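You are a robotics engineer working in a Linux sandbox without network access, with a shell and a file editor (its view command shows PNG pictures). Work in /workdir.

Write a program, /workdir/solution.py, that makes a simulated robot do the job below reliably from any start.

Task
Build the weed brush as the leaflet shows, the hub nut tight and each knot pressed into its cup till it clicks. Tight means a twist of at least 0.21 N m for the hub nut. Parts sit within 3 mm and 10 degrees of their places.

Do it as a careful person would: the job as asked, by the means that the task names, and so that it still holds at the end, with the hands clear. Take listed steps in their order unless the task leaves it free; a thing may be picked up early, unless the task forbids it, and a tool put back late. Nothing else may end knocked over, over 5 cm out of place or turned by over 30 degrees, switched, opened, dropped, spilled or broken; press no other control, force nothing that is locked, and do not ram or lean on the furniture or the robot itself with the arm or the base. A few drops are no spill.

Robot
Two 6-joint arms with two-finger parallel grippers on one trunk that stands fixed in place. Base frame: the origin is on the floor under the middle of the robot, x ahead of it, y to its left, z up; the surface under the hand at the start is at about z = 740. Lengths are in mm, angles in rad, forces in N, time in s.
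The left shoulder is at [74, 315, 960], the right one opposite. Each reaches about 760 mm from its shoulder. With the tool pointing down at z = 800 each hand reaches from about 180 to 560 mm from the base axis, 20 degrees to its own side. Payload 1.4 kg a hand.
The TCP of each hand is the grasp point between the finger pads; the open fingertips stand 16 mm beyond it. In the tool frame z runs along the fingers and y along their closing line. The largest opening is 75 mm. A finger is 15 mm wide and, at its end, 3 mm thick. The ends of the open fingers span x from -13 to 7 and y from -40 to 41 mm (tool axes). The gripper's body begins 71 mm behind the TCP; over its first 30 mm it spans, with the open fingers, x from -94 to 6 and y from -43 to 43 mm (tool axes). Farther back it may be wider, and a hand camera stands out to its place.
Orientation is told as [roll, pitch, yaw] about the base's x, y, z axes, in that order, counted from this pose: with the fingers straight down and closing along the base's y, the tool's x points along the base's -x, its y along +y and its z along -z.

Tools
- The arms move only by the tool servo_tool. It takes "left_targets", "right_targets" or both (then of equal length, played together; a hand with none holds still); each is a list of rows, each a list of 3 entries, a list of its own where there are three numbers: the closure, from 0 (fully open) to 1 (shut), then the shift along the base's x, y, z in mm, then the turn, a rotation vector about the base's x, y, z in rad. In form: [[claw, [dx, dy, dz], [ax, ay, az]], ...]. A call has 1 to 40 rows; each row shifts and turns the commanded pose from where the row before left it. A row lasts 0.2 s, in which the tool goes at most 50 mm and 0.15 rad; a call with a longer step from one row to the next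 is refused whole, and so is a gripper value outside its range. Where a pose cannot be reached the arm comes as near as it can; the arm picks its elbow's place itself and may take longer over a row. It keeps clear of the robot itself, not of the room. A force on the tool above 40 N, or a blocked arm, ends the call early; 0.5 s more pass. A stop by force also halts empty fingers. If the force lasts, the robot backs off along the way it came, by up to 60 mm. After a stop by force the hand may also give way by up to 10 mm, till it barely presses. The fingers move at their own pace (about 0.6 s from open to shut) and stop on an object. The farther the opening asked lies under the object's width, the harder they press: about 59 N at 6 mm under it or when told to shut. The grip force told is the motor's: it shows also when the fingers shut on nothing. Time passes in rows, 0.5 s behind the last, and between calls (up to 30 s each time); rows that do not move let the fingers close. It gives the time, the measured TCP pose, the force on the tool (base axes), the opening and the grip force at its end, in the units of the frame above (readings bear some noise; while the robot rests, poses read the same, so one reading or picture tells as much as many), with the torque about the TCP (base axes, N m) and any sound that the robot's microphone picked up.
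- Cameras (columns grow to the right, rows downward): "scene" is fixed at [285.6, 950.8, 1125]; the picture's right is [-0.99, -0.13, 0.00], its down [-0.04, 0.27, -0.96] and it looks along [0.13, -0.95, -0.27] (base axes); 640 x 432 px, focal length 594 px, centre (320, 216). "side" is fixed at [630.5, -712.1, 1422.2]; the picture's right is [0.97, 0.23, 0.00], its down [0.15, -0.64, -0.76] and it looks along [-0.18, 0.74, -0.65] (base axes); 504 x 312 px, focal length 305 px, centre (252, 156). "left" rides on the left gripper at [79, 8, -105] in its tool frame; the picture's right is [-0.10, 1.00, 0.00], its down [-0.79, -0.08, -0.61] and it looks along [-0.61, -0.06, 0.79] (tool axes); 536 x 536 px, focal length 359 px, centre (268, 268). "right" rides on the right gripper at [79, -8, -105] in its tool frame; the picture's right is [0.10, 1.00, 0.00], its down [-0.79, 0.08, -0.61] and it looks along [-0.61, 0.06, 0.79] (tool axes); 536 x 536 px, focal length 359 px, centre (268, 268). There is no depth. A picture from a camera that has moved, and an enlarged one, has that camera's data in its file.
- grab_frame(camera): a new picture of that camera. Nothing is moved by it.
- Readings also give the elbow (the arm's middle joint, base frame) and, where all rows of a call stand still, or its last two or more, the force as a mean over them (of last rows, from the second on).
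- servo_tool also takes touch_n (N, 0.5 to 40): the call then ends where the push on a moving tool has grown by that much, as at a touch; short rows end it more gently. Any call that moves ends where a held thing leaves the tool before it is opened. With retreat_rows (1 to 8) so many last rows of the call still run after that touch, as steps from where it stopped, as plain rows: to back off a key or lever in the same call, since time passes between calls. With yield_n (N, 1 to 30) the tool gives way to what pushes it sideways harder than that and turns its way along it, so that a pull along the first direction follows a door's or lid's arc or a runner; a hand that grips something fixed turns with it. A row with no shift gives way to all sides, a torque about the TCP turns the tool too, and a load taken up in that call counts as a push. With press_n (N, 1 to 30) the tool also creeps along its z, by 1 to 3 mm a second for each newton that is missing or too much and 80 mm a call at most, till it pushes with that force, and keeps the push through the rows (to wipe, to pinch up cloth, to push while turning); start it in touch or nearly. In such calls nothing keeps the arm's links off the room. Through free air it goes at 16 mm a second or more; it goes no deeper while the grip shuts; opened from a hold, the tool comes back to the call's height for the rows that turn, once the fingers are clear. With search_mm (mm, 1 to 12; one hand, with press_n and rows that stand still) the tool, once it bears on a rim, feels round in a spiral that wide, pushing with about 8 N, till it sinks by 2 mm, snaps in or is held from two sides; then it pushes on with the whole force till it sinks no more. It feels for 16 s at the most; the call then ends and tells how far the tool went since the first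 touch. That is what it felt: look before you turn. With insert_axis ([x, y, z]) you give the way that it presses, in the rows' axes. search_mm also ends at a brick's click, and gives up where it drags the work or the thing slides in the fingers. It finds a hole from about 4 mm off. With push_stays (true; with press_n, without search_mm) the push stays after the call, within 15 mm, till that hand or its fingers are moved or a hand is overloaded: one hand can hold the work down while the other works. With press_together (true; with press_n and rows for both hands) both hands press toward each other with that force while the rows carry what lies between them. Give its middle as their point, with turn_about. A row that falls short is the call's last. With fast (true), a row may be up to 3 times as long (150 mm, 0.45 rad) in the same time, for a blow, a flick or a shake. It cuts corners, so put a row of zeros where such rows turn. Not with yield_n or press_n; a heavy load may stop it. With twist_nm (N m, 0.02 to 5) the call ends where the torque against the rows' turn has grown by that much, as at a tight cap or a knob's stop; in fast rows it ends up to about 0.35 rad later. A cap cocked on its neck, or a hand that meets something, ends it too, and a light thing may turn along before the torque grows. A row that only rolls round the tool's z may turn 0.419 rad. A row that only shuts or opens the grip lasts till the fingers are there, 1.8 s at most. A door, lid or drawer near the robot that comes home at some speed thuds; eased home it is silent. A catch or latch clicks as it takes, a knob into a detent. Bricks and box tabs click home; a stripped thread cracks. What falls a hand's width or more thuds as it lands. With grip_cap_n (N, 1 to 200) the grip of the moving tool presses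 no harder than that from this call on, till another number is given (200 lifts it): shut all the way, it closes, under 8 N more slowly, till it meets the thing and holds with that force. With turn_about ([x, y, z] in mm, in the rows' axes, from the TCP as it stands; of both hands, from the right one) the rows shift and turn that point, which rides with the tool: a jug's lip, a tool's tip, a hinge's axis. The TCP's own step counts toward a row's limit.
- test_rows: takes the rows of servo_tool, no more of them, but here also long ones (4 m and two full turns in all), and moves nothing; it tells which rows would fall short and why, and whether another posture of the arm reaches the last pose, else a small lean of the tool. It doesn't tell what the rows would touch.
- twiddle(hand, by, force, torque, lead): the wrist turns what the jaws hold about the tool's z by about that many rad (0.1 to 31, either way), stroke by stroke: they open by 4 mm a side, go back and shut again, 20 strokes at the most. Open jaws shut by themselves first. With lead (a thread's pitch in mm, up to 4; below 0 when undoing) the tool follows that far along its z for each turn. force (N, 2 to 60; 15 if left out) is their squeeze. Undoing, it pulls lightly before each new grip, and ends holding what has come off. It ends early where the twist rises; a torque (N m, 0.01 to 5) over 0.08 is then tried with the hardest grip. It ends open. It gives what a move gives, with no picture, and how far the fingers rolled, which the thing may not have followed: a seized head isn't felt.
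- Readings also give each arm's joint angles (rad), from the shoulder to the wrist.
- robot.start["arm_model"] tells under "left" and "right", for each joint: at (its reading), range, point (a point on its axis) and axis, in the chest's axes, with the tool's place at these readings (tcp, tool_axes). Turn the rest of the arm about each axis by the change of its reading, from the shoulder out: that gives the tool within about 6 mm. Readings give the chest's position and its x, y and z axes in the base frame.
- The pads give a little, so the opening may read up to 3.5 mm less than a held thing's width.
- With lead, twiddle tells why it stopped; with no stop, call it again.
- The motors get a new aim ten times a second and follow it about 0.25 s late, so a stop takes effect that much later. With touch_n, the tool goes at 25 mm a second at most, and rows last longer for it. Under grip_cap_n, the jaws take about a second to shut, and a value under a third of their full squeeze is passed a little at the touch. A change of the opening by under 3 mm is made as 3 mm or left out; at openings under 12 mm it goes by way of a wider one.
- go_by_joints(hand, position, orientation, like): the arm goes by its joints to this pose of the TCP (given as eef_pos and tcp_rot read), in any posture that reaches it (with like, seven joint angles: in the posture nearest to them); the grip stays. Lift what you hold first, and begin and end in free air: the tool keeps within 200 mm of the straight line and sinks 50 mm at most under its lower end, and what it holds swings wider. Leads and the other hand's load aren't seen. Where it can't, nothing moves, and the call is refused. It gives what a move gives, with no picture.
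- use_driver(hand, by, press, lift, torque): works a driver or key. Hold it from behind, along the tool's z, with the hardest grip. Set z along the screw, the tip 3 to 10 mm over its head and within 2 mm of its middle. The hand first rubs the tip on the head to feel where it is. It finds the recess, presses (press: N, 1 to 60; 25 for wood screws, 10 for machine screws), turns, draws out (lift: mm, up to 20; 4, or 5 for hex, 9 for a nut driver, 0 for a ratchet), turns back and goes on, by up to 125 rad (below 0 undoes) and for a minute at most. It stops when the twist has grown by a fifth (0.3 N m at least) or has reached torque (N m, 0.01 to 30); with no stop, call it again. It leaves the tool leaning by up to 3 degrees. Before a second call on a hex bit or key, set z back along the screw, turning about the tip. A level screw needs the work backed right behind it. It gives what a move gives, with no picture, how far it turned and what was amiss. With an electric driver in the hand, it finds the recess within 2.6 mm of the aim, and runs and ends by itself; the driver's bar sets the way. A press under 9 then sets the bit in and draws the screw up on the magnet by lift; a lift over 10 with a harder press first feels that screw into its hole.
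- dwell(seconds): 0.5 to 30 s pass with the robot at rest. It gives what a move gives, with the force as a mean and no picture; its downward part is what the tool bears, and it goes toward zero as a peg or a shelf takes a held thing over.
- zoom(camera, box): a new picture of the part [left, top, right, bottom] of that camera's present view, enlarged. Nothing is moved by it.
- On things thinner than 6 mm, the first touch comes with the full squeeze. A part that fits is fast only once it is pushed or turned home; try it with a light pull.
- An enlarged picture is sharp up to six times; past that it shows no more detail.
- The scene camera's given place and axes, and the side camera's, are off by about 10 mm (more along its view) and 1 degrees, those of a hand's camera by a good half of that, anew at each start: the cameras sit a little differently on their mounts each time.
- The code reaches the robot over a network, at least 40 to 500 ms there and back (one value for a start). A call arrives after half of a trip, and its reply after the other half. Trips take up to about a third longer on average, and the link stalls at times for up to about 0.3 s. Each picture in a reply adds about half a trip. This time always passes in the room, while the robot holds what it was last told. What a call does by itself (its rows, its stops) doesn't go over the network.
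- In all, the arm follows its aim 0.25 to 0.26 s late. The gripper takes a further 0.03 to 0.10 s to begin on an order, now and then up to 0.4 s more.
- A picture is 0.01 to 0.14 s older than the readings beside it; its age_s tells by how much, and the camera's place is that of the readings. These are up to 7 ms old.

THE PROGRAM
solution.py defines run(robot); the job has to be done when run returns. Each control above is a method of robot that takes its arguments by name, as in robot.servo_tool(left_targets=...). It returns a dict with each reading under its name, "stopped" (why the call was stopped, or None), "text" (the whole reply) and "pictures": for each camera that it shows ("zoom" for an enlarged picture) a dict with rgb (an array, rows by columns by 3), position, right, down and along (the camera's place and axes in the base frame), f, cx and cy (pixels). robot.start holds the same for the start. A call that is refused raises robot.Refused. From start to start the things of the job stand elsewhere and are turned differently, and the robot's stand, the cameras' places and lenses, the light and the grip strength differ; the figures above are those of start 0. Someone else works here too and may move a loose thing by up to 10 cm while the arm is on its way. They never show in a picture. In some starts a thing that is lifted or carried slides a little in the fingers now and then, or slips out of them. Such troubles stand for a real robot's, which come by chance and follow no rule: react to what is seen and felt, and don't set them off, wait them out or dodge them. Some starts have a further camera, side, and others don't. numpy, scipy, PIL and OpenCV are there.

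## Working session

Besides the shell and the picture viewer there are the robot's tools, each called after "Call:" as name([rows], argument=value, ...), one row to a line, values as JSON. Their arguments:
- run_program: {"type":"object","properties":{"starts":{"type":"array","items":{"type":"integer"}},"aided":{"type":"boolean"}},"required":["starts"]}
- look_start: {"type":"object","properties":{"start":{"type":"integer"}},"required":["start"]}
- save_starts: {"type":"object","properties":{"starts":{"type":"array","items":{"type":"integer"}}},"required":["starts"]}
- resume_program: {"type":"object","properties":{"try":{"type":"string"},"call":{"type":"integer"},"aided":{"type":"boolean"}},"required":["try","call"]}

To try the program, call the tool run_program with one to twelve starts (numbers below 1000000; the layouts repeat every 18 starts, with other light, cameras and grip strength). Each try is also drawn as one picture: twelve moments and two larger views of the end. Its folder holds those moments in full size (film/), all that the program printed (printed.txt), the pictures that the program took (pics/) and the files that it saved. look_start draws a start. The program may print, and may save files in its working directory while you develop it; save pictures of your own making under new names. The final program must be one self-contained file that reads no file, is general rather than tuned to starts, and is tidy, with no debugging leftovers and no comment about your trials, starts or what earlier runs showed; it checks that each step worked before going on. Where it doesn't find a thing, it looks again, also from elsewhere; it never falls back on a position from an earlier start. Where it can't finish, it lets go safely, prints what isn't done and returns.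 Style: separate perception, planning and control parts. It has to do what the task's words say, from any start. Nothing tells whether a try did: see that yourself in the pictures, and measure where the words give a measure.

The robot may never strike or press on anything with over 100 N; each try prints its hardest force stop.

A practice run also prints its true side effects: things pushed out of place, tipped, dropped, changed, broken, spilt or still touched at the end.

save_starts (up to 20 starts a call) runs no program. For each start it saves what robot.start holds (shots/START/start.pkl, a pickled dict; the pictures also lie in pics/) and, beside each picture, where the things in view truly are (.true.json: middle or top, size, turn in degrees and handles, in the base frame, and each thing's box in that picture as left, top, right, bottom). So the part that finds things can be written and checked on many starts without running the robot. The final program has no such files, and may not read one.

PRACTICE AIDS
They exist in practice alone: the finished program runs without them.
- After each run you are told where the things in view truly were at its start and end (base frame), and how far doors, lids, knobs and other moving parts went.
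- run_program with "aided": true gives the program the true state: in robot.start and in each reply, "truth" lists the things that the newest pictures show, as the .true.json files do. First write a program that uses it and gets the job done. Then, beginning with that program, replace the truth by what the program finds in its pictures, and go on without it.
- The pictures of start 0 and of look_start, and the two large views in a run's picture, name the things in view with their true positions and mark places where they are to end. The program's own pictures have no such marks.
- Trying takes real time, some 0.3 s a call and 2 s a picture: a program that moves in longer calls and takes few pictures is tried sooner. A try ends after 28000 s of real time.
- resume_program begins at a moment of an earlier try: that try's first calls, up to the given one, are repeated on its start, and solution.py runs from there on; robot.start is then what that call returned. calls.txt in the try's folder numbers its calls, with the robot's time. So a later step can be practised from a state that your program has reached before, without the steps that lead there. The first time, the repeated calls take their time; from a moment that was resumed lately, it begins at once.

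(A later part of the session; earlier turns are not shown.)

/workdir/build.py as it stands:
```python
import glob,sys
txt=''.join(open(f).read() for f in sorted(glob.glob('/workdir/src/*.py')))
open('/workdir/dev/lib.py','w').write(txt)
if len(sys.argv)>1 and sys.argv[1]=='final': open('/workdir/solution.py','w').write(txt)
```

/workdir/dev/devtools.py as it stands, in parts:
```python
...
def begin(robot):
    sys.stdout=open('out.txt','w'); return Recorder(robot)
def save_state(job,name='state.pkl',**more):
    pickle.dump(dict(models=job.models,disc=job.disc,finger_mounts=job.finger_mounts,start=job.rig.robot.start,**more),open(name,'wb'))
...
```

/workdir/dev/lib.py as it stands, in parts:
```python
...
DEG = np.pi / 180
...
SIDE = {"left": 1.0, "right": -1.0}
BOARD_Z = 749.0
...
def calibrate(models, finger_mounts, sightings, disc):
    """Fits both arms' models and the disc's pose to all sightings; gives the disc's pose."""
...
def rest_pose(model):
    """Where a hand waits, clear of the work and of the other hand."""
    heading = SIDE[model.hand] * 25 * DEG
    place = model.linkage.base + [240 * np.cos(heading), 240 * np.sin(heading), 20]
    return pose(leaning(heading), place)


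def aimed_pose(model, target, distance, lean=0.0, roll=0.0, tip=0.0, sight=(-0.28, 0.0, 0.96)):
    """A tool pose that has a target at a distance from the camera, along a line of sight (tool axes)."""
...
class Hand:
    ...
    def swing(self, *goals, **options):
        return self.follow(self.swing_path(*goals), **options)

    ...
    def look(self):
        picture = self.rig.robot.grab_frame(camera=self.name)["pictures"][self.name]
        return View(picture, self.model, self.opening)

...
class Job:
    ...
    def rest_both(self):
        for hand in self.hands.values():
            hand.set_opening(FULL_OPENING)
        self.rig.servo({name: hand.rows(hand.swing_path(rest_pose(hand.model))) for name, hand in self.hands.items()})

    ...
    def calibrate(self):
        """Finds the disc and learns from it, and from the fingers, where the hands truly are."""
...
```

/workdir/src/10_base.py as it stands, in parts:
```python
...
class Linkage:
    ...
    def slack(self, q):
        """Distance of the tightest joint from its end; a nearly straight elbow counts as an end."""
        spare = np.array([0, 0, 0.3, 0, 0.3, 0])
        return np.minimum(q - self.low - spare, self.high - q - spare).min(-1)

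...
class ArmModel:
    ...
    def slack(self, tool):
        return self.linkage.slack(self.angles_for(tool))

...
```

```bash
cd /workdir; cat src/10_base.py src/20_view.py
```

```text
"""Builds the weed brush: drive hub, hub nut, then six white, six brown and six black knots.

The file has five parts: geometry, perception, planning, control and the job itself.
Lengths are in mm and angles in rad. Poses are 4 x 4 matrices in the base frame.
"""
import itertools
from dataclasses import dataclass, field

import cv2
import numpy as np
from scipy import ndimage
from scipy.optimize import least_squares, minimize
from scipy.spatial.transform import Rotation

# ======================================================================================
# Geometry: the parts' dimensions, poses and the arms' kinematics
# ======================================================================================

DEG = np.pi / 180
UP = np.array([0.0, 0.0, 1.0])
HANDS = ("left", "right")
SIDE = {"left": 1.0, "right": -1.0}

BOARD_Z = 749.0
BOARD_THICKNESS = 9.0
CUP_TOP = 22.0           # over the board
CUP_HEIGHT = 13.0
CUP_RADIUS = 12.6
DISC_RADIUS = 118.0
_angles = np.r_[np.arange(6) * 60 + 30, np.arange(12) * 30] * DEG
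_radii = np.r_[[56.0] * 6, [101.0] * 12]
CUPS = np.c_[_radii * np.cos(_angles), _radii * np.sin(_angles), np.zeros(18)]
CUP_COLOURS = ["white"] * 6 + ["brown", "black"] * 6

KNOT_LENGTH = 61.0
FERRULE_LENGTH = 24.0
FERRULE_RADIUS = 7.0
HEAD_RADIUS = 12.5

FULL_OPENING = 75.0
FINGER_TIP = 16.0        # beyond the TCP


def unit(v):
    v = np.asarray(v, float)
    return v / np.maximum(np.linalg.norm(v, axis=-1, keepdims=True), 1e-9)


def turn(vector):
    """Rotation matrix of a rotation vector."""
    return Rotation.from_rotvec(vector).as_matrix()


def turn_vector(matrix):
    return Rotation.from_matrix(matrix).as_rotvec()


def about(axis, angle):
    """Rotation matrices about the x, y or z axis (0, 1, 2) for an array of angles."""
    angle = np.asarray(angle, float)
    i, j = (axis + 1) % 3, (axis + 2) % 3
    matrix = np.zeros(angle.shape + (3, 3))
    matrix[..., axis, axis] = 1
    matrix[..., i, i] = matrix[..., j, j] = np.cos(angle)
    matrix[..., j, i] = np.sin(angle)
    matrix[..., i, j] = -np.sin(angle)
    return matrix


def pose(rotation, position):
    rotation, position = np.asarray(rotation, float), np.asarray(position, float)
    shape = np.broadcast_shapes(rotation.shape[:-2], position.shape[:-1])
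    matrix = np.zeros(shape + (4, 4))
    matrix[..., :3, :3], matrix[..., :3, 3], matrix[..., 3, 3] = rotation, position, 1
    return matrix


def inverse(matrix):
    return np.linalg.inv(matrix)


def carry(matrix, points):
    """Points given in a frame, expressed in that frame's parent."""
    return np.asarray(points, float) @ matrix[:3, :3].T + matrix[:3, 3]


def shifted(matrix, shift):
    matrix = matrix.copy()
    matrix[..., :3, 3] += shift
    return matrix


def nudged(matrix, step, pivot):
    """A pose turned by step[:3] about a pivot and shifted by step[3:]."""
    rotation = turn(step[:3])
    return pose(rotation, pivot - rotation @ pivot + step[3:]) @ matrix


def across(axis):
    """Two unit vectors square to an axis and to each other."""
    first = unit(np.cross(axis, UP if abs(axis[2]) < 0.9 else [1.0, 0.0, 0.0]))
    return first, np.cross(axis, first)


def wrap(angle, period=2 * np.pi):
    return (angle + period / 2) % period - period / 2


def leaning(heading, lean=0.0, roll=0.0, tip=0.0):
    """Tool orientation: fingers down, leant toward a heading, tipped sideways and rolled."""
    return about(2, heading) @ about(1, np.pi - np.asarray(lean)) @ about(0, tip) @ about(2, roll)


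class Linkage:
    """Closed-form kinematics of an arm.

    The angles are: heading, shoulder, elbow, wrist pitch, wrist tip and roll.
    """

    def __init__(self, model, chest):
        point = np.array(model["point"]) + chest
        axis, at = np.array(model["axis"]), model["at"]
        self.base = np.array([point[0, 0], point[0, 1], point[1, 2]])
        self.shoulder = np.linalg.norm((point[1] - point[0])[:2])
        self.upper = np.linalg.norm(point[3] - point[1])
        forearm = point[4] - point[3]
        self.fore = np.linalg.norm(forearm)
        self.bend = at[1] + at[3] - np.arccos(forearm[2] / self.fore)
        to_axis = point[5] - point[4]
        link = to_axis - unit(axis[5]) * (to_axis @ unit(axis[5]))
        self.wrist = np.linalg.norm(link)
        self.hand = np.array(model["tool_axes"]) @ (model["tcp"] + chest - point[4] - link)
        ranges = np.array(model["range"])[[0, 1, 3, 4, 5, 6]]
        ranges[0] = np.sort(ranges[0] * axis[0, 2])
        ranges[2, 0] = self.bend
        ranges[4] -= ranges[4].mean()
        self.low, self.high = ranges.T

    def _plane(self, q):
        """Elbow, wrist and flange as (out, up) in the arm's plane."""
        slopes = [q[..., 1], q[..., 1] + q[..., 2] - self.bend, q[..., 1:4].sum(-1)]
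        steps = [length * np.stack([np.sin(slope), np.cos(slope)], -1)
                 for length, slope in zip((self.upper, self.fore, self.wrist), slopes)]
        return np.cumsum(steps, axis=0) + [self.shoulder, 0]

    def joints_at(self, q):
        """Places of the elbow, the wrist and the flange."""
        plane = self._plane(q)
        out = plane[..., 0]
        return self.base + np.stack([out * np.cos(q[..., 0]), out * np.sin(q[..., 0]), plane[..., 1]], -1)

    def forward(self, q):
        rotation = about(2, q[..., 0]) @ about(1, q[..., 1:4].sum(-1)) @ about(0, q[..., 4]) @ about(2, q[..., 5])
        return pose(rotation, self.joints_at(q)[2] + rotation @ self.hand)

    def solve(self, tool):
        """Angles for tool poses; a pose out of reach gets an elbow angle under its range."""
        rotation = tool[..., :3, :3]
        flange = tool[..., :3, 3] - rotation @ self.hand - self.base
        heading = np.arctan2(flange[..., 1], flange[..., 0])
        local = about(2, -heading) @ rotation
        slope = np.arctan2(local[..., 0, 2], local[..., 2, 2]) % (2 * np.pi)
        out = np.hypot(flange[..., 0], flange[..., 1]) - self.shoulder - self.wrist * np.sin(slope)
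        up = flange[..., 2] - self.wrist * np.cos(slope)
        cosine = (out ** 2 + up ** 2 - self.upper ** 2 - self.fore ** 2) / (2 * self.upper * self.fore)
        knee = np.arccos(np.clip(cosine, -1, 1))
        shoulder = np.arctan2(out, up) - np.arctan2(self.fore * np.sin(knee), self.upper + self.fore * np.cos(knee))
        elbow = knee + self.bend
        return np.stack([heading, shoulder, elbow - np.maximum(cosine - 1, 0), slope - shoulder - elbow,
                         -np.arcsin(np.clip(local[..., 1, 2], -1, 1)),
                         np.arctan2(local[..., 1, 0], local[..., 1, 1])], -1)

    def slack(self, q):
        """Distance of the tightest joint from its end; a nearly straight elbow counts as an end."""
        spare = np.array([0, 0, 0.3, 0, 0.3, 0])
        return np.minimum(q - self.low - spare, self.high - q - spare).min(-1)

    def loads(self, q):
        """Gravity's lever on each joint, in arm lengths, about its usual value."""
        elbow, wrist, flange = self._plane(q)[..., 0]
        slope = q[..., 1:4].sum(-1)
        hand = flange + 80 * np.sin(slope) * np.cos(q[..., 4])
        zero = np.zeros_like(hand)
        return np.stack([zero, (elbow + wrist + hand) / 1000 - 1, (wrist + hand - 2 * elbow) / 500 - 1,
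                         (hand - wrist) / 150, np.sin(q[..., 4]) * np.cos(slope), zero], -1)


class ArmModel:
    """An arm's true pose from its readings: joint offsets, sag and the camera's mount."""

    def __init__(self, hand, start):
        self.hand = hand
        self.linkage = Linkage(start["arm_model"][hand], np.array(start["chest position"]))
        self.told_mount = inverse(told_tool(start, hand)) @ told_camera(start["pictures"][hand])
        self.mount = self.told_mount.copy()
        self.offset = np.zeros(6)
        self.sag = np.zeros(6)

    def true_angles(self, told):
        return told + self.offset + self.sag * self.linkage.loads(told)

    def told_angles(self, true):
        return true - self.offset - self.sag * self.linkage.loads(true - self.offset)

    def true_tool(self, told):
        return self.linkage.forward(self.true_angles(told))

    def angles_for(self, tool):
        """The readings at which the tool truly has this pose."""
        return self.told_angles(self.linkage.solve(tool))

    def slack(self, tool):
        return self.linkage.slack(self.angles_for(tool))

    def heading_to(self, point):
        return np.arctan2(point[1] - self.linkage.base[1], point[0] - self.linkage.base[0])


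def told_tool(reply, hand):
    rotation = Rotation.from_euler("xyz", reply[hand + "_tcp_rot"]).as_matrix()
    return pose(rotation @ np.diag([-1.0, 1.0, -1.0]), reply[hand + "_eef_pos"])


def told_camera(picture):
    u, _, v = np.linalg.svd(np.array([picture["right"], picture["down"], picture["along"]]).T)
    return pose(u @ v, picture["position"])


def poses_between(first, second, count):
    """Poses along the straight line and the shortest turn from one pose to another."""
    share = np.linspace(0, 1, count)[:, None]
    rotation = turn(share * turn_vector(second[:3, :3] @ first[:3, :3].T)) @ first[:3, :3]
    return pose(rotation, first[:3, 3] + share * (second[:3, 3] - first[:3, 3]))


# ======================================================================================
# Perception: pictures, calibration on the fingers and the disc, and the parts
# ======================================================================================

class View:
    """A hand camera's picture, placed in the base frame through the arm's model."""

    def __init__(self, picture, model, opening):
        self.rgb = picture["rgb"]
        self.focal = picture["f"]
        self.centre = np.array([picture["cx"], picture["cy"]]) - 0.5
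        self.size = np.array(self.rgb.shape[1::-1])
        self.model, self.opening = model, opening
        self.angles = model.linkage.solve(told_camera(picture) @ inverse(model.told_mount))
        self.place()

    def place(self, camera=None):
        self.camera = self.model.true_tool(self.angles) @ self.model.mount if camera is None else camera
        self.tool = self.camera @ inverse(self.model.mount)
        self.eye = self.camera[:3, 3]

    def project(self, points, camera=None):
        camera = self.camera if camera is None else camera
        local = (np.asarray(points, float) - camera[:3, 3]) @ camera[:3, :3]
        return local[..., :2] / np.maximum(local[..., 2:], 1.0) * self.focal + self.centre

    def rays(self, pixels):
        flat = (np.asarray(pixels, float) - self.centre) / self.focal
        return unit(np.concatenate([flat, np.ones(flat.shape[:-1] + (1,))], -1) @ self.camera[:3, :3].T)

    def scale_at(self, point):
        """Pixels per mm at a point."""
        return self.focal / max((point - self.eye) @ self.camera[:3, 2], 1.0)

    def inside(self, pixels, border=1):
        return ((pixels > border) & (pixels < self.size - 1 - border)).all(-1)

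    def logs(self, blur=0.0):
        """Logarithms of the colours, in which light and shade are mere offsets."""
        image = np.log(self.rgb.astype(np.float32) + 15)
        return cv2.GaussianBlur(image, (0, 0), blur) if blur else image

    def cover(self, bodies):
        """Mask of the pixels that convex bodies, each given by its corners, cover."""
        mask = np.zeros(self.rgb.shape[:2], np.uint8)
        for corners in bodies:
            if ((corners - self.eye) @ self.camera[:3, 2]).min() > 5:
                outline = cv2.convexHull(np.clip(self.project(corners), -3e4, 3e4).astype(np.int32))
                cv2.fillConvexPoly(mask, outline, 1)
        return mask

    def own_hand(self, margin=1.0):
        """Mask of the pixels that this camera's own gripper covers."""
        bodies = [np.array([[x, y, z] for x in (-60, 8) for y in (-70, 70) for z in (-63, -85)], float)]
        for sign, piece in itertools.product((1, -1), FINGER_PIECES):
            grown = piece + margin * np.sign(piece - piece.mean(0))
            bodies.append((grown + [0, self.opening / 2, 0]) * [1, sign, 1])
        return self.cover([carry(self.tool, body) for body in bodies])


def sample(image, pixels):
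    """An image's values at sub-pixel places of any array shape."""
    flat = np.asarray(pixels, np.float32).reshape(-1, 2)
    count = len(flat)
    flat = np.resize(flat, (-(-count // 1024), 1024, 2)) if count > 1024 else flat[None]
    values = cv2.remap(image, flat[..., 0], flat[..., 1], cv2.INTER_LINEAR, borderMode=cv2.BORDER_REPLICATE)
    return values.reshape((-1,) + image.shape[2:])[:count].reshape(np.shape(pixels)[:-1] + image.shape[2:])


def level_grid(centre, half, step):
    """Points of a level square: rows go along y, columns along x."""
    ticks = np.arange(-half, half + step / 2, step)
    x, y = np.meshgrid(ticks, ticks)
    return np.stack([x, y, 0 * x], -1) + centre


def peaks(score, spacing, floor):
    """(row, column) of the local maxima over a floor, the best first."""
    found = np.argwhere((score == ndimage.maximum_filter(score, spacing)) & (score > floor))
    return found[np.argsort(-score[tuple(found.T)])]


def parabola_peak(values, index):
    """Sub-sample place of the maximum at an inner index of a 1-D array."""
    before, at, after = values[index - 1:index + 2]
    return index + 0.5 * (before - after) / min(before - 2 * at + after, -1e-9)


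# ---- the camera's mount, from the fingers' outline -----------------------------------

# A finger in the tool frame, with y counted from its pad.
FINGER_PIECES = [
    np.array([[6, 0, 16], [6, 3, 16], [-5, 0, 16], [-5, 3, 16],
              [6, 1, -14], [6, 8.5, -14], [-28, 0.5, -14], [-28, 8, -14]], float),
    np.array([[6, 1, -14], [6, 8.5, -14], [-28, 0.5, -14], [-28, 8, -14],
              [6, 3, -48], [6, 23, -48], [-56, 1, -48], [-56, 16, -48]], float),
    np.array([[6, 3, -48], [6, 23, -48], [-56, 1, -48], [-56, 16, -48],
              [6, 3, -70], [6, 24, -70], [-94, 1, -70], [-94, 24, -70]], float)]
FINGER_OUTLINE = np.array([[6, 21, -45.4], [6, 7.9, -13.9], [5.8, 2.6, 14.6], [5.2, 0.3, 15.9],
                           [-4.7, 0, 15.1], [-42, 1.2, -31]])
FINGER_SAMPLES = (14, 12, 4, 6, 14)
GRIP_POINT = np.array([5.5, 0.0, 15.5])


def finger_outline(opening):
    """Points on the fingers' outline as the camera sees it, and the outline's direction there."""
    points, directions = [], []
    for sign in (1, -1):
        corners = (FINGER_OUTLINE + [0, opening / 2, 0]) * [1, sign, 1]
        for first, second, count in zip(corners, corners[1:], FINGER_SAMPLES):
            points += list(first + np.linspace(0.12, 0.88, count)[:, None] * (second - first))
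            directions += [unit(second - first)] * count
    return np.array(points), np.array(directions)


def normals_at(view, points, directions, camera=None):
    """Pixels of points on curves, and the curves' normals in the picture."""
    pixels = view.project(points, camera)
    along = unit(view.project(points + 0.1 * directions, camera) - pixels)
    return pixels, np.stack([along[..., 1], -along[..., 0]], -1)


def steady_edges(views):
    """Strength of the edges that stay put in pictures from several places."""
    strengths = []
    for view in views:
        image = view.logs(0.8)
        strengths.append(np.sqrt((cv2.Sobel(image, -1, 1, 0) ** 2 + cv2.Sobel(image, -1, 0, 1) ** 2).sum(2)))
    return np.median(strengths, axis=0)


def fit_mount(views):
    """The camera's pose on the gripper, from pictures that show the open fingers."""
    view, told = views[0], views[0].model.told_mount
    edges = steady_edges(views)
    points, directions = finger_outline(view.opening)
    soft = cv2.GaussianBlur(np.minimum(edges, 0.8), (0, 0), 1.5) - cv2.GaussianBlur(np.minimum(edges, 0.8), (0, 0), 6)
    sideways = np.arange(-13, 13.1, 0.5)
    shifts = np.array(list(itertools.product(sideways, sideways, np.arange(-26, 27, 2.0)))) @ told[:3, :3].T
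    few = points[::2]
    scores = np.concatenate([sample(soft, view.project(few - part[:, None], told)).mean(1)
                             for part in np.array_split(shifts, 20)])
    step = np.r_[np.zeros(3), shifts[scores.argmax()]]
    for reach in (4, 3, 2, 2):
        pixels, normals = normals_at(view, points, directions, nudged(told, step, GRIP_POINT))
        ticks = np.linspace(-reach, reach, 8 * reach + 1)
        profile = sample(edges, pixels[:, None] + ticks[:, None] * normals[:, None])
        weights = (profile / profile.max(1, keepdims=True)) ** 6
        seen = pixels + normals * (weights @ ticks / weights.sum(1))[:, None]

        def misfit(x):
            apart = ((view.project(points, nudged(told, x, GRIP_POINT)) - seen) * normals).sum(1)
            return np.r_[apart * view.inside(seen), x[:3] / (0.6 * DEG)]

        step = least_squares(misfit, step, loss="soft_l1", f_scale=0.5, x_scale=[0.01] * 3 + [1] * 3).x
    return nudged(told, step, GRIP_POINT)


# ---- the disc ------------------------------------------------------------------------

def ring_filter(step):
    """Responds to a cup's rim from above: a light ring round a dark bore."""
    radius = np.linalg.norm(level_grid(np.zeros(3), 16, step), axis=-1)
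    bands = [(9.0, 12.0, 1.0), (4.8, 7.2, -0.6), (13.3, 15.3, -0.4)]
    masks = [((radius > low) & (radius < high), weight) for low, high, weight in bands]
    return [(mask.astype(np.float32), weight) for mask, weight in masks]


def ring_response(image, visible, step):
    """The ring filter over the visible pixels, and how much of the ring is visible."""
    response, share = 0, 1
    for mask, weight in ring_filter(step):
        count = cv2.filter2D(visible, -1, mask, borderType=cv2.BORDER_CONSTANT)
        response = response + weight * cv2.filter2D(image * visible, -1, mask) / np.maximum(count, 1)
        share = np.minimum(share, count / mask.sum())
    return response, share


def is_orange(logs):
    return (logs[..., 0] - logs[..., 1] > 0.25) & (logs[..., 0] - logs[..., 2] > 0.4)


def fit_camera(view, points, pixels, sway=(5 * DEG, 50.0)):
    """The camera pose that brings points onto pixels, held near the present one by (rad, mm)."""
    pivot = view.tool[:3, 3]
    noise = 0.25 * np.array([view.scale_at(point) for point in points])[:, None]

    def misfit(x):
        apart = (view.project(points, nudged(view.camera, x, pivot)) - pixels) / noise
        apart = apart / (1 + (apart ** 2).sum(1, keepdims=True) / 4) ** 0.35
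        return np.r_[apart.ravel(), x[:3] / sway[0], x[3:] / sway[1]]

    step = least_squares(misfit, np.zeros(6), x_scale=[0.005] * 3 + [1] * 3).x
    return nudged(view.camera, step, pivot)


def match_cup_pattern(spots):
    """Pairs spots (complex numbers) with the cups; gives (cups, spots), or None."""
    cups = CUPS[:, 0] + 1j * CUPS[:, 1]
    best, guess = 0, None
    for i, j in itertools.permutations(range(len(spots)), 2):
        if not 38 < abs(spots[j] - spots[i]) < 78:
            continue
        for a, b in ((0, 1), (6, 7), (7, 8)):
            factor = (spots[j] - spots[i]) / (cups[b] - cups[a])
            middle = spots[i] - factor * cups[a]
            placed = middle + abs(factor) * np.exp(1j * wrap(np.angle(factor), np.pi / 3)) * cups
            score = np.exp(-(abs(placed[:, None] - spots).min(1) / 9) ** 2).sum()
            if score > best:
                best, guess = score, placed
    if guess is None:
        return None
    for tolerance in (12, 10, 8, 4):
        apart = abs(guess[:, None] - spots)
        paired = np.flatnonzero(apart.min(1) < tolerance)
        if len(paired) < 7:
            return None
        partners = apart.argmin(1)[paired]
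        warp = cv2.findHomography(CUPS[paired, :2], np.c_[spots.real, spots.imag][partners], cv2.RANSAC, 4)[0]
        if warp is None:
            return None
        guess = cv2.perspectiveTransform(CUPS[None, :, :2], warp)[0] @ [1, 1j]
    return (paired, partners) if len(paired) >= 10 else None


def find_disc(view, middle, half=260):
    """The disc's pose (at the cups' rims) as it appears near a place, and a camera pose to go with it."""
    grid = level_grid([middle[0], middle[1], BOARD_Z + CUP_TOP], half, 1.0)
    pixels = view.project(grid)
    image = sample(view.logs(), pixels)
    visible = (view.inside(pixels) & (sample(view.own_hand(3), pixels) == 0)).astype(np.float32)
    response, share = ring_response(image[..., 1], visible, 1.0)
    orange = cv2.blur(is_orange(image).astype(np.float32), (25, 25))
    found = peaks(response * (share > 0.9) * (orange > 0.25), 25, 0.08)[:28]
    places = grid[tuple(found.T)]
    match = match_cup_pattern(places[:, 0] + 1j * places[:, 1]) if len(found) >= 10 else None
    if match is None:
        return None
    cups, seen = CUPS[match[0]], places[match[1]]
    model, actual = cups[:, :2] @ [1, 1j], seen[:, :2] @ [1, 1j]
    heading = np.angle(np.vdot(model - model.mean(), actual - actual.mean()))
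    disc = pose(about(2, heading), seen.mean(0) - about(2, heading) @ cups.mean(0))
    return disc, fit_camera(view, carry(disc, cups), view.project(seen))


def sight_cups(view, disc, hidden, reach=3.0, cups=range(len(CUPS))):
    """Indices and pixels of the cups whose rims show within reach of where they are expected."""
    step = 0.4
    green = view.logs(max(0.15 * view.scale_at(disc[:3, 3]), 0.4))[..., 1]
    span = int(reach / step)
    indices, pixels = [], []
    for index in cups:
        centre = carry(disc, CUPS[index])
        if unit(view.eye - centre)[2] < 0.3:
            continue
        grid = level_grid(centre, 16 + span * step, step)
        spots = view.project(grid)
        visible = (view.inside(spots) & (sample(hidden, spots) == 0)).astype(np.float32)
        if visible.mean() < 0.4:
            continue
        response, share = ring_response(sample(green, spots), visible, step)
        middle = len(grid) // 2
        window = np.s_[middle - span:middle + span + 1]
        response = response[window, window]
        row, column = np.unravel_index(response.argmax(), response.shape)
        inner = 0 < min(row, column) and max(row, column) < 2 * span
        if inner and response.max() > 0.1 and share[window, window][row, column] > 0.7:
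            shift = np.array([parabola_peak(response[row], column), parabola_peak(response[:, column], row), span])
            indices.append(index)
            pixels.append(view.project(centre + (shift - span) * step))
    return np.array(indices, int), np.array(pixels).reshape(-1, 2)


@dataclass
class Sighting:
    """Cups seen in one view, with the weights that allow for the arm model's own scatter."""
    view: View
    cups: np.ndarray
    pixels: np.ndarray
    weights: np.ndarray


def sight_disc(view, disc, hidden=None, reach=3.0):
    """Sets a view's camera pose right by the disc; gives the Sighting, or None."""
    hidden = view.own_hand(2) if hidden is None else hidden
    for search in (reach, 2.0):
        cups, pixels = sight_cups(view, disc, hidden, search)
        if len(cups) < 6:
            return None
        points = carry(disc, CUPS[cups])
        view.place(fit_camera(view, points, pixels))
    scales = np.array([view.scale_at(point) for point in points])
    good = np.linalg.norm(view.project(points) - pixels, axis=1) < 0.5 + 0.6 * scales
    if good.sum() < max(6, 0.6 * len(cups)):
        return None
    points, base = points[good], view.project(points[good])
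    scatter = np.diag([0.15 * DEG] * 3 + [0.5] * 3)
    effects = np.array([(view.project(points, nudged(view.camera, step, view.tool[:3, 3])) - base).ravel()
                        for step in scatter])
    covariance = effects.T @ effects + np.diag(np.repeat(0.2 + 0.15 * scales[good], 2) ** 2)
    return Sighting(view, cups[good], pixels[good], np.linalg.inv(np.linalg.cholesky(covariance)))


def calibrate(models, finger_mounts, sightings, disc):
    """Fits both arms' models and the disc's pose to all sightings; gives the disc's pose."""
    spread = np.r_[np.array([1.0, 1.0, 1.0, 3.0, 2.5, 2.5]) * DEG, np.array([0.01, 0.5, 0.5, 0.7, 0.5, 0.01]) * DEG,
                   [0.3 * DEG] * 3, [0.3] * 3]
    disc_spread = np.array([100.0, 100.0, 1.0, 10 * DEG])
    middle, heading = np.r_[disc[:2, 3], BOARD_Z + CUP_TOP], np.arctan2(disc[1, 0], disc[0, 0])

    def adopt(x):
        for hand, values in zip(HANDS, x[4:].reshape(2, -1) * spread):
            models[hand].offset, models[hand].sag = values[:6], values[6:12]
            models[hand].mount = nudged(finger_mounts[hand], values[12:], GRIP_POINT)
        change = x[:4] * disc_spread
        return pose(about(2, heading + change[3]), middle + change[:3])

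    def misfit(x):
        cups = carry(adopt(x), CUPS)
        parts = [x]
        for sighting in sightings:
            view = sighting.view
            camera = view.model.true_tool(view.angles) @ view.model.mount
            apart = sighting.weights @ (view.project(cups[sighting.cups], camera) - sighting.pixels).ravel()
            parts.append(apart / (1 + apart @ apart / (4 * len(apart))) ** 0.3)
        return np.concatenate(parts)

    return adopt(least_squares(misfit, np.zeros(4 + 2 * len(spread)), max_nfev=60).x)
```

```bash
cd /workdir; cat src/40_plan.py src/60_control.py src/80_job.py dev/devtools.py; cat solution.py | head -60
```

```text
# ======================================================================================
# Planning: where to look from, how to grip, and what is in the way
# ======================================================================================

def rest_pose(model):
    """Where a hand waits, clear of the work and of the other hand."""
    heading = SIDE[model.hand] * 25 * DEG
    place = model.linkage.base + [240 * np.cos(heading), 240 * np.sin(heading), 20]
    return pose(leaning(heading), place)


def aimed_pose(model, target, distance, lean=0.0, roll=0.0, tip=0.0, sight=(-0.28, 0.0, 0.96)):
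    """A tool pose that has a target at a distance from the camera, along a line of sight (tool axes)."""
    place = target
    for _ in range(6):
        rotation = leaning(model.heading_to(place), lean, roll, tip)
        tool = pose(rotation, target - rotation @ (distance * unit(sight) + model.mount[:3, 3]))
        place = tool[:3, 3] - rotation @ model.linkage.hand
    return tool


def calibration_poses(model, middle):
    """Varied views of the disc, the far ones first."""
    side = SIDE[model.hand]
    wishes = [(400, 12, 0, 0), (340, 15, 50, -12), (310, 20, 95, -20), (320, 25, 40, 15),
              (300, 32, 0, 0), (300, 25, -45, -12), (320, 20, -95, 15), (250, 15, -15, 0)]
    poses = []
    for distance, lean, roll, tip in wishes:
        for extra in range(0, 30, 3):
            tool = aimed_pose(model, middle, distance, (lean + extra) * DEG, side * roll * DEG, side * tip * DEG)
            tool[2, 3] = max(tool[2, 3], BOARD_Z + 130)
            if model.slack(tool) > 8 * DEG:
                poses.append(tool)
                break
    return poses


# ======================================================================================
# Control: moving the hands and taking pictures
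# ======================================================================================

STILL = [0.0, 0.0, 0.0]


class Rig:
    """The robot, its latest readings and its two hands."""

    def __init__(self, robot):
        self.robot, self.reply = robot, robot.start
        self.hands = {name: Hand(self, name) for name in HANDS}

    def servo(self, rows, **options):
        """Plays rows, given by hand name, in as many calls as they need."""
        length = max(len(part) for part in rows.values())
        for first in range(0, length, 40):
            targets = {name + "_targets": (part + [[part[-1][0], STILL, STILL]] * (length - len(part)))[first:first + 40]
                       for name, part in rows.items()}
            self.reply = self.robot.servo_tool(**targets, **options)
            if self.reply["stopped"]:
                break
        return self.reply

    def wait(self, seconds):
        self.reply = self.robot.dwell(seconds=seconds)


class Hand:
    """One arm, commanded in true poses."""

    def __init__(self, rig, name):
        self.rig, self.name = rig, name
        self.model = ArmModel(name, rig.reply)
        self.closure = 0.0

    def reading(self, key):
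        return self.rig.reply[f"{self.name}_{key}"]

    @property
    def angles(self):
        return self.model.linkage.solve(told_tool(self.rig.reply, self.name))

    @property
    def tool(self):
        return self.model.true_tool(self.angles)

    @property
    def opening(self):
        return self.reading("grip_width")

    def rows(self, path, speed=1.0):
        """Eased rows along a fine path of joint readings that begins where the arm is."""
        linkage = self.model.linkage
        poses = linkage.forward(path)
        turns = np.linalg.norm(turn_vector(poses[1:, :3, :3] @ poses[:-1, :3, :3].transpose(0, 2, 1)), axis=1)
        shifts = np.linalg.norm(np.diff(poses[:, :3, 3], axis=0), axis=1)
        effort = np.max([shifts / 42, turns / 0.14, np.abs(np.diff(path, axis=0)).max(1) / (9 * DEG)], axis=0)
        effort = np.r_[0, np.cumsum(effort / speed + 1e-6)]
        count = int(np.ceil(effort[-1]))
        while True:
            pace = np.minimum(np.minimum(0.5 * (1 + np.arange(count)), 0.3 * (count - np.arange(count))), 1)
            if pace.sum() >= effort[-1]:
                break
            count += 1
        stops = np.r_[0, np.cumsum(pace)] * effort[-1] / pace.sum()
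        poses = linkage.forward(np.stack([np.interp(stops, effort, joint) for joint in path.T], 1))
        return [[self.closure, (b[:3, 3] - a[:3, 3]).tolist(), turn_vector(b[:3, :3] @ a[:3, :3].T).tolist()]
                for a, b in zip(poses, poses[1:])]

    def follow(self, path, speed=1.0, rest=0, **options):
        return self.rig.servo({self.name: self.rows(path, speed) + [[self.closure, STILL, STILL]] * rest}, **options)

    def swing_path(self, *goals):
        """Joint readings along straight runs in joint space through true poses."""
        corners = [self.angles] + [self.model.angles_for(goal) for goal in goals]
        return np.concatenate([np.linspace(a, b, 25) for a, b in zip(corners, corners[1:])])

    def line_path(self, *goals):
        """Joint readings along straight lines of the TCP through true poses."""
        corners = [self.tool] + list(goals)
        path = self.model.angles_for(np.concatenate([poses_between(a, b, 25) for a, b in zip(corners, corners[1:])]))
        return path + (self.angles - path[0]) * np.linspace(1, 0, len(path))[:, None]

    def swing(self, *goals, **options):
        return self.follow(self.swing_path(*goals), **options)

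    def line(self, *goals, **options):
        return self.follow(self.line_path(*goals), **options)

    def settle(self, goal, tolerance=0.8, tries=3):
        """Takes out what the soft joints have left between the tool and its goal."""
        for attempt in range(tries):
            tool = self.tool
            turned = np.linalg.norm(turn_vector(goal[:3, :3] @ tool[:3, :3].T))
            if np.linalg.norm(goal[:3, 3] - tool[:3, 3]) < tolerance and turned < tolerance * DEG:
                break
            self.line(poses_between(tool, goal, 11)[10 if attempt == 0 else 7])

    def set_opening(self, width):
        """The opening that the next rows ask for."""
        self.closure = float(np.clip(1 - width / FULL_OPENING, 0, 1))

    def grip(self, width, **options):
        self.set_opening(width)
        return self.rig.servo({self.name: [[self.closure, STILL, STILL]] * 2}, **options)

    def look(self):
        picture = self.rig.robot.grab_frame(camera=self.name)["pictures"][self.name]
        return View(picture, self.model, self.opening)

    def look_closely(self, points, margin):
        """An enlarged picture that holds points, with a margin in mm round them."""
        view = View(self.rig.robot.start["pictures"][self.name], self.model, self.opening)
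        view.place(self.tool @ self.model.mount)
        points = np.reshape(points, (-1, 3))
        pixels = view.project(points)
        spare = margin * max(view.scale_at(point) for point in points)
        half = np.clip(np.ptp(pixels, axis=0).max() / 2 + spare, view.size[0] / 12, view.size[0] / 2)
        middle = np.clip((pixels.min(0) + pixels.max(0)) / 2, half, view.size - half)
        box = [int(round(edge)) for edge in np.r_[middle - half, middle + half]]
        return View(self.rig.robot.zoom(camera=self.name, box=box)["pictures"]["zoom"], self.model, self.opening)


# ======================================================================================
# The job
# ======================================================================================

class Trouble(Exception):
    """A step that did not work out."""


class Job:
    def __init__(self, robot):
        self.rig = Rig(robot)
        self.hands = self.rig.hands
        self.models = {name: hand.model for name, hand in self.hands.items()}
        self.disc = None
        self.finger_mounts, self.sightings = {}, []

    def rest_both(self):
        for hand in self.hands.values():
            hand.set_opening(FULL_OPENING)
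        self.rig.servo({name: hand.rows(hand.swing_path(rest_pose(hand.model))) for name, hand in self.hands.items()})

    def seek_disc(self, hand):
        """Looks along the bench, from high up, until the disc shows."""
        for x, y in itertools.product((480, 400, 580), (0, 150, -150)):
            spot = np.array([x, y, BOARD_Z])
            poses = [aimed_pose(hand.model, spot, 430, lean * DEG) for lean in range(5, 50, 5)]
            reachable = [tool for tool in poses if hand.model.slack(tool) > 5 * DEG]
            if reachable:
                hand.swing(reachable[0], rest=2)
                view = hand.look()
                found = find_disc(view, spot)
                if found:
                    return view, found[0]
        raise Trouble("the disc is not to be seen")

    def calibrate(self):
        """Finds the disc and learns from it, and from the fingers, where the hands truly are."""
        views = {}
        for name, hand in self.hands.items():
            view, self.disc = self.seek_disc(hand)
            views[name] = [view]
            for tool in calibration_poses(hand.model, self.disc[:3, 3]):
                hand.swing(tool, rest=2)
                views[name].append(hand.look())
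            hand.swing(shifted(hand.tool, 50 * UP), rest_pose(hand.model))
            hand.model.mount = self.finger_mounts[name] = fit_mount(views[name])
        for name in HANDS:
            for view in views[name]:
                view.place()
                found = find_disc(view, self.disc[:3, 3], half=220)
                if found:
                    view.place(self.disc @ inverse(found[0]) @ found[1])
                    self.sightings += filter(None, [sight_disc(view, self.disc)])
            if sum(sighting.view.model.hand == name for sighting in self.sightings) < 4:
                raise Trouble(f"the {name} camera does not show the disc well enough")
        self.disc = calibrate(self.models, self.finger_mounts, self.sightings, self.disc)

import sys,pickle,time,os,glob,traceback
sys.path.insert(0,'/workdir'); sys.path.insert(0,'/workdir/dev')
import numpy as np, cv2
import lib
from lib import *
np.set_printoptions(precision=2,suppress=True,linewidth=220)
class Recorder:
    "wraps the robot; logs calls compactly to out.txt"
    def __init__(s,robot): s.r=robot; s.start=robot.start; s.Refused=robot.Refused; s.n=0; s.t0=time.time()
    def __getattr__(s,name):
        def f(**k):
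            r=getattr(s.r,name)(**k); s.n+=1
            if 'time_s' in r:
                hs=[h for h in HANDS if h+'_targets' in k or k.get('hand')==h]
                extra=[l for l in r['text'].split('\n') if not l.startswith(('left_','right_','chest','time_s','left joints','right joints'))]
                o={a:b for a,b in k.items() if not a.endswith('targets')}
                print(f"  #{s.n} t={r['time_s']}",name if name!='servo_tool' else '',*[f"{h[0]}[{len(k.get(h+'_targets',[]))}] p={r[h+'_eef_pos']} F={r[h+'_wrist_force']} w={r[h+'_grip_width']}/{r[h+'_finger_force']}" for h in hs],o or '',r['stopped'] or '',extra or '',flush=True)
            return r
        return f
def begin(robot):
    sys.stdout=open('out.txt','w'); return Recorder(robot)
def save_state(job,name='state.pkl',**more):
    pickle.dump(dict(models=job.models,disc=job.disc,finger_mounts=job.finger_mounts,start=job.rig.robot.start,**more),open(name,'wb'))
def load_state(robot,path):
    S=pickle.load(open(path,'rb')); reply=robot.start; robot.start=S['start']; job=Job(robot); job.rig.reply=reply
    job.models=S['models']; job.disc=S['disc']; job.finger_mounts=S['finger_mounts']
    for n,h in job.hands.items(): h.model=job.models[n]; h.set_opening(h.opening if h.reading('finger_force')<2 else 0)
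    return job,S
def scene_zoom(robot,p,half,cam='scene'):
    pic=robot.start['pictures'][cam]; C=told_camera(pic); x=(np.array(p)-C[:3,3])@C[:3,:3]; u=x[:2]/x[2]*pic['f']+[pic['cx'],pic['cy']]; s=half*pic['f']/x[2]
    H,W=pic['rgb'].shape[:2]; u=np.clip(u,[s*1.48,s],[W-s*1.48,H-s])
    return robot.zoom(camera=cam,box=[int(u[0]-s*1.48),int(u[1]-s),int(u[0]+s*1.48),int(u[1]+s)])
def truth(s):
    import json
    return json.load(open(f'/workdir/shots/{s%18}/pics/000_scene.true.json'))['things']
import sys,time; sys.path.insert(0,'/workdir/dev')
from kin import *
def run(robot):
    sys.stdout=open('out.txt','w')
    L=pickle.load(open('/workdir/runs/004_start3/log.pkl','rb'))
    P=[k['cmd']['left'] for n,k,r in L if n=='grab_frame' and k['camera']=='left']
    R=Rec(robot); h='left'
    for i in (9,10,16,17,18,11):
        R.go(h,P[i][:3,3],P[i][:3,:3])
        if i in(10,17,18,11):
            R.grab_frame(camera=h); R.grab_frame(camera=h)
            for t in(.5,1,3): R.dwell(seconds=t); R.grab_frame(camera=h)
    R.save(); sys.stdout.flush()
```

View /workdir/start0/pics/000_scene.png

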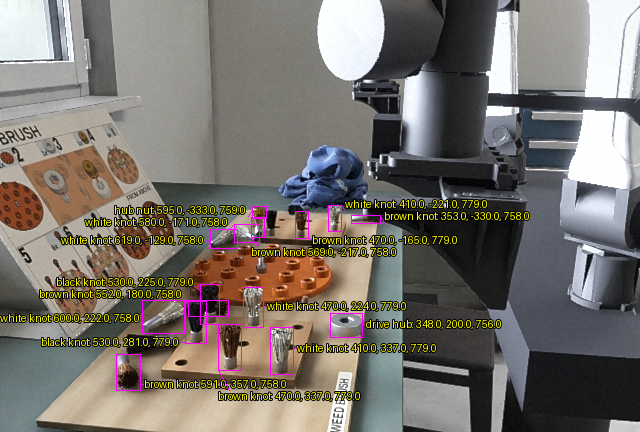

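```bash
cd /workdir; python3 - <<'E'
import json
for s in (1,3):
    t=json.load(open(f'shots/{s}/pics/000_scene.true.json'))['things']
    print(s)
    for x in t: print({k:v for k,v in x.items() if k not in('box',)})
E
```

```text
1
{'name': 'drive hub', 'centre': [340.0, 378.0, 756.0], 'size': [43.0, 44.0, 15.0], 'yaw': -109.0, 'tilt': 0, 'foot_top_z': [749.0, 764.0]}
{'name': 'hub nut', 'centre': [587.0, -284.0, 759.0], 'size': [30.0, 30.0, 21.0], 'yaw': -159.0, 'tilt': 0, 'foot_top_z': [749.0, 770.0]}
{'name': 'white knot', 'centre': [541.0, 181.0, 758.0], 'size': [25.0, 25.0, 61.0], 'yaw': 89.0, 'tilt': 85, 'foot_top_z': [741.0, 776.0]}
{'name': 'white knot', 'centre': [586.0, 255.0, 758.0], 'size': [25.0, 25.0, 61.0], 'yaw': 107.0, 'tilt': 85, 'foot_top_z': [741.0, 776.0]}
{'name': 'white knot', 'centre': [572.0, 294.0, 758.0], 'size': [25.0, 25.0, 61.0], 'yaw': -11.0, 'tilt': 85, 'foot_top_z': [741.0, 776.0]}
{'name': 'white knot', 'centre': [410.0, -165.0, 779.0], 'size': [25.0, 25.0, 61.0], 'yaw': -90.0, 'tilt': 0, 'foot_top_z': [749.0, 810.0]}
{'name': 'white knot', 'centre': [410.0, -221.0, 779.0], 'size': [25.0, 25.0, 61.0], 'yaw': -90.0, 'tilt': 0, 'foot_top_z': [749.0, 810.0]}
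{'name': 'white knot', 'centre': [563.0, -378.0, 758.0], 'size': [25.0, 25.0, 61.0], 'yaw': -97.0, 'tilt': 85, 'foot_top_z': [741.0, 776.0]}
{'name': 'brown knot', 'centre': [418.0, 181.0, 758.0], 'size': [25.0, 25.0, 61.0], 'yaw': 119.0, 'tilt': 85, 'foot_top_z': [741.0, 776.0]}
{'name': 'brown knot', 'centre': [597.0, 186.0, 758.0], 'size': [25.0, 25.0, 61.0], 'yaw': -48.0, 'tilt': 85, 'foot_top_z': [741.0, 776.0]}
{'name': 'brown knot', 'centre': [470.0, 337.0, 779.0], 'size': [25.0, 25.0, 61.0], 'yaw': -90.0, 'tilt': 0, 'foot_top_z': [749.0, 810.0]}
{'name': 'brown knot', 'centre': [465.0, -131.0, 758.0], 'size': [25.0, 25.0, 61.0], 'yaw': 69.0, 'tilt': 85, 'foot_top_z': [741.0, 776.0]}
{'name': 'brown knot', 'centre': [470.0, -221.0, 779.0], 'size': [25.0, 25.0, 61.0], 'yaw': -90.0, 'tilt': 0, 'foot_top_z': [749.0, 810.0]}
{'name': 'brown knot', 'centre': [401.0, -360.0, 758.0], 'size': [25.0, 25.0, 61.0], 'yaw': 43.0, 'tilt': 85, 'foot_top_z': [741.0, 776.0]}
{'name': 'black knot', 'centre': [530.0, 225.0, 779.0], 'size': [25.0, 25.0, 61.0], 'yaw': -90.0, 'tilt': 0, 'foot_top_z': [749.0, 810.0]}
{'name': 'black knot', 'centre': [470.0, 225.0, 780.0], 'size': [25.0, 25.0, 61.0], 'yaw': 2.0, 'tilt': 0, 'foot_top_z': [749.0, 810.0]}
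3
{'name': 'drive hub', 'centre': [433.0, 404.0, 756.0], 'size': [43.0, 44.0, 15.0], 'yaw': -123.0, 'tilt': 0, 'foot_top_z': [749.0, 764.0]}
{'name': 'hub nut', 'centre': [356.0, -261.0, 759.0], 'size': [30.0, 30.0, 21.0], 'yaw': 12.0, 'tilt': 0, 'foot_top_z': [749.0, 770.0]}
{'name': 'white knot', 'centre': [410.0, 225.0, 779.0], 'size': [25.0, 25.0, 61.0], 'yaw': -90.0, 'tilt': 0, 'foot_top_z': [749.0, 810.0]}
{'name': 'white knot', 'centre': [368.0, 267.0, 758.0], 'size': [25.0, 25.0, 61.0], 'yaw': -163.0, 'tilt': 85, 'foot_top_z': [741.0, 776.0]}
{'name': 'white knot', 'centre': [410.0, 337.0, 779.0], 'size': [25.0, 25.0, 61.0], 'yaw': -90.0, 'tilt': 0, 'foot_top_z': [749.0, 810.0]}
{'name': 'white knot', 'centre': [586.0, -231.0, 758.0], 'size': [25.0, 25.0, 61.0], 'yaw': 4.0, 'tilt': 85, 'foot_top_z': [741.0, 776.0]}
{'name': 'white knot', 'centre': [410.0, -221.0, 779.0], 'size': [25.0, 25.0, 61.0], 'yaw': -90.0, 'tilt': 0, 'foot_top_z': [749.0, 810.0]}
{'name': 'white knot', 'centre': [591.0, -282.0, 758.0], 'size': [25.0, 25.0, 61.0], 'yaw': -31.0, 'tilt': 85, 'foot_top_z': [741.0, 776.0]}
{'name': 'brown knot', 'centre': [470.0, 197.0, 758.0], 'size': [25.0, 25.0, 61.0], 'yaw': 77.0, 'tilt': 85, 'foot_top_z': [741.0, 776.0]}
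{'name': 'brown knot', 'centre': [470.0, 281.0, 779.0], 'size': [25.0, 25.0, 61.0], 'yaw': -90.0, 'tilt': 0, 'foot_top_z': [749.0, 810.0]}
{'name': 'brown knot', 'centre': [519.0, 371.0, 758.0], 'size': [25.0, 25.0, 61.0], 'yaw': 59.0, 'tilt': 85, 'foot_top_z': [741.0, 776.0]}
{'name': 'brown knot', 'centre': [449.0, -117.0, 758.0], 'size': [25.0, 25.0, 61.0], 'yaw': 93.0, 'tilt': 85, 'foot_top_z': [741.0, 776.0]}
{'name': 'brown knot', 'centre': [572.0, -162.0, 758.0], 'size': [25.0, 25.0, 61.0], 'yaw': 150.0, 'tilt': 85, 'foot_top_z': [741.0, 776.0]}
{'name': 'brown knot', 'centre': [531.0, -351.0, 758.0], 'size': [25.0, 25.0, 61.0], 'yaw': -173.0, 'tilt': 85, 'foot_top_z': [741.0, 776.0]}
{'name': 'black knot', 'centre': [579.0, 177.0, 758.0], 'size': [25.0, 25.0, 61.0], 'yaw': 124.0, 'tilt': 85, 'foot_top_z': [741.0, 776.0]}
{'name': 'black knot', 'centre': [530.0, 281.0, 779.0], 'size': [25.0, 25.0, 61.0], 'yaw': -90.0, 'tilt': 0, 'foot_top_z': [749.0, 810.0]}
```

```bash
cd /workdir; python3 build.py; cat > solution.py <<'E'
import sys; sys.path.insert(0,'/workdir/dev')
from devtools import *
def run(robot):
    R=begin(robot); job=Job(R); t=time.process_time()
    job.rest_both(); job.calibrate()
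    print('disc',job.disc[:3,3],np.degrees(np.arctan2(job.disc[1,0],job.disc[0,0])),len(job.sightings),'cpu',time.process_time()-t)
    for n,m in job.models.items(): print(n,m.offset/DEG,m.sag/DEG,m.mount[:3,3])
    save_state(job,sightings=job.sightings); print('CALL',R.n)
    views=[]
    for n,h in job.hands.items():
        s=SIDE[n]
        for (x,y),d,roll in (((-110,300),330,0),((40,300),330,0),((40,170),330,40),((-110,120),330,0),((-30,250),300,-60),((-30,250),300,70)):
            spot=np.array([job.disc[0,3]+x,job.disc[1,3]+s*y,BOARD_Z])
            for lean in range(-20,50,4):
                T=aimed_pose(h.model,spot,d,lean*DEG,s*roll*DEG,sight=(-0.42,0,0.9))
                if h.model.slack(T)>6*DEG and T[2,3]>BOARD_Z+110:
                    h.swing(T,rest=2); views.append(h.look()); print(n,x,y,lean,T[:3,3]); break
        h.swing(rest_pose(h.model))
    pickle.dump(views,open('views.pkl','wb'))
    print('END',R.n)
E
```

```text
(no output)
```

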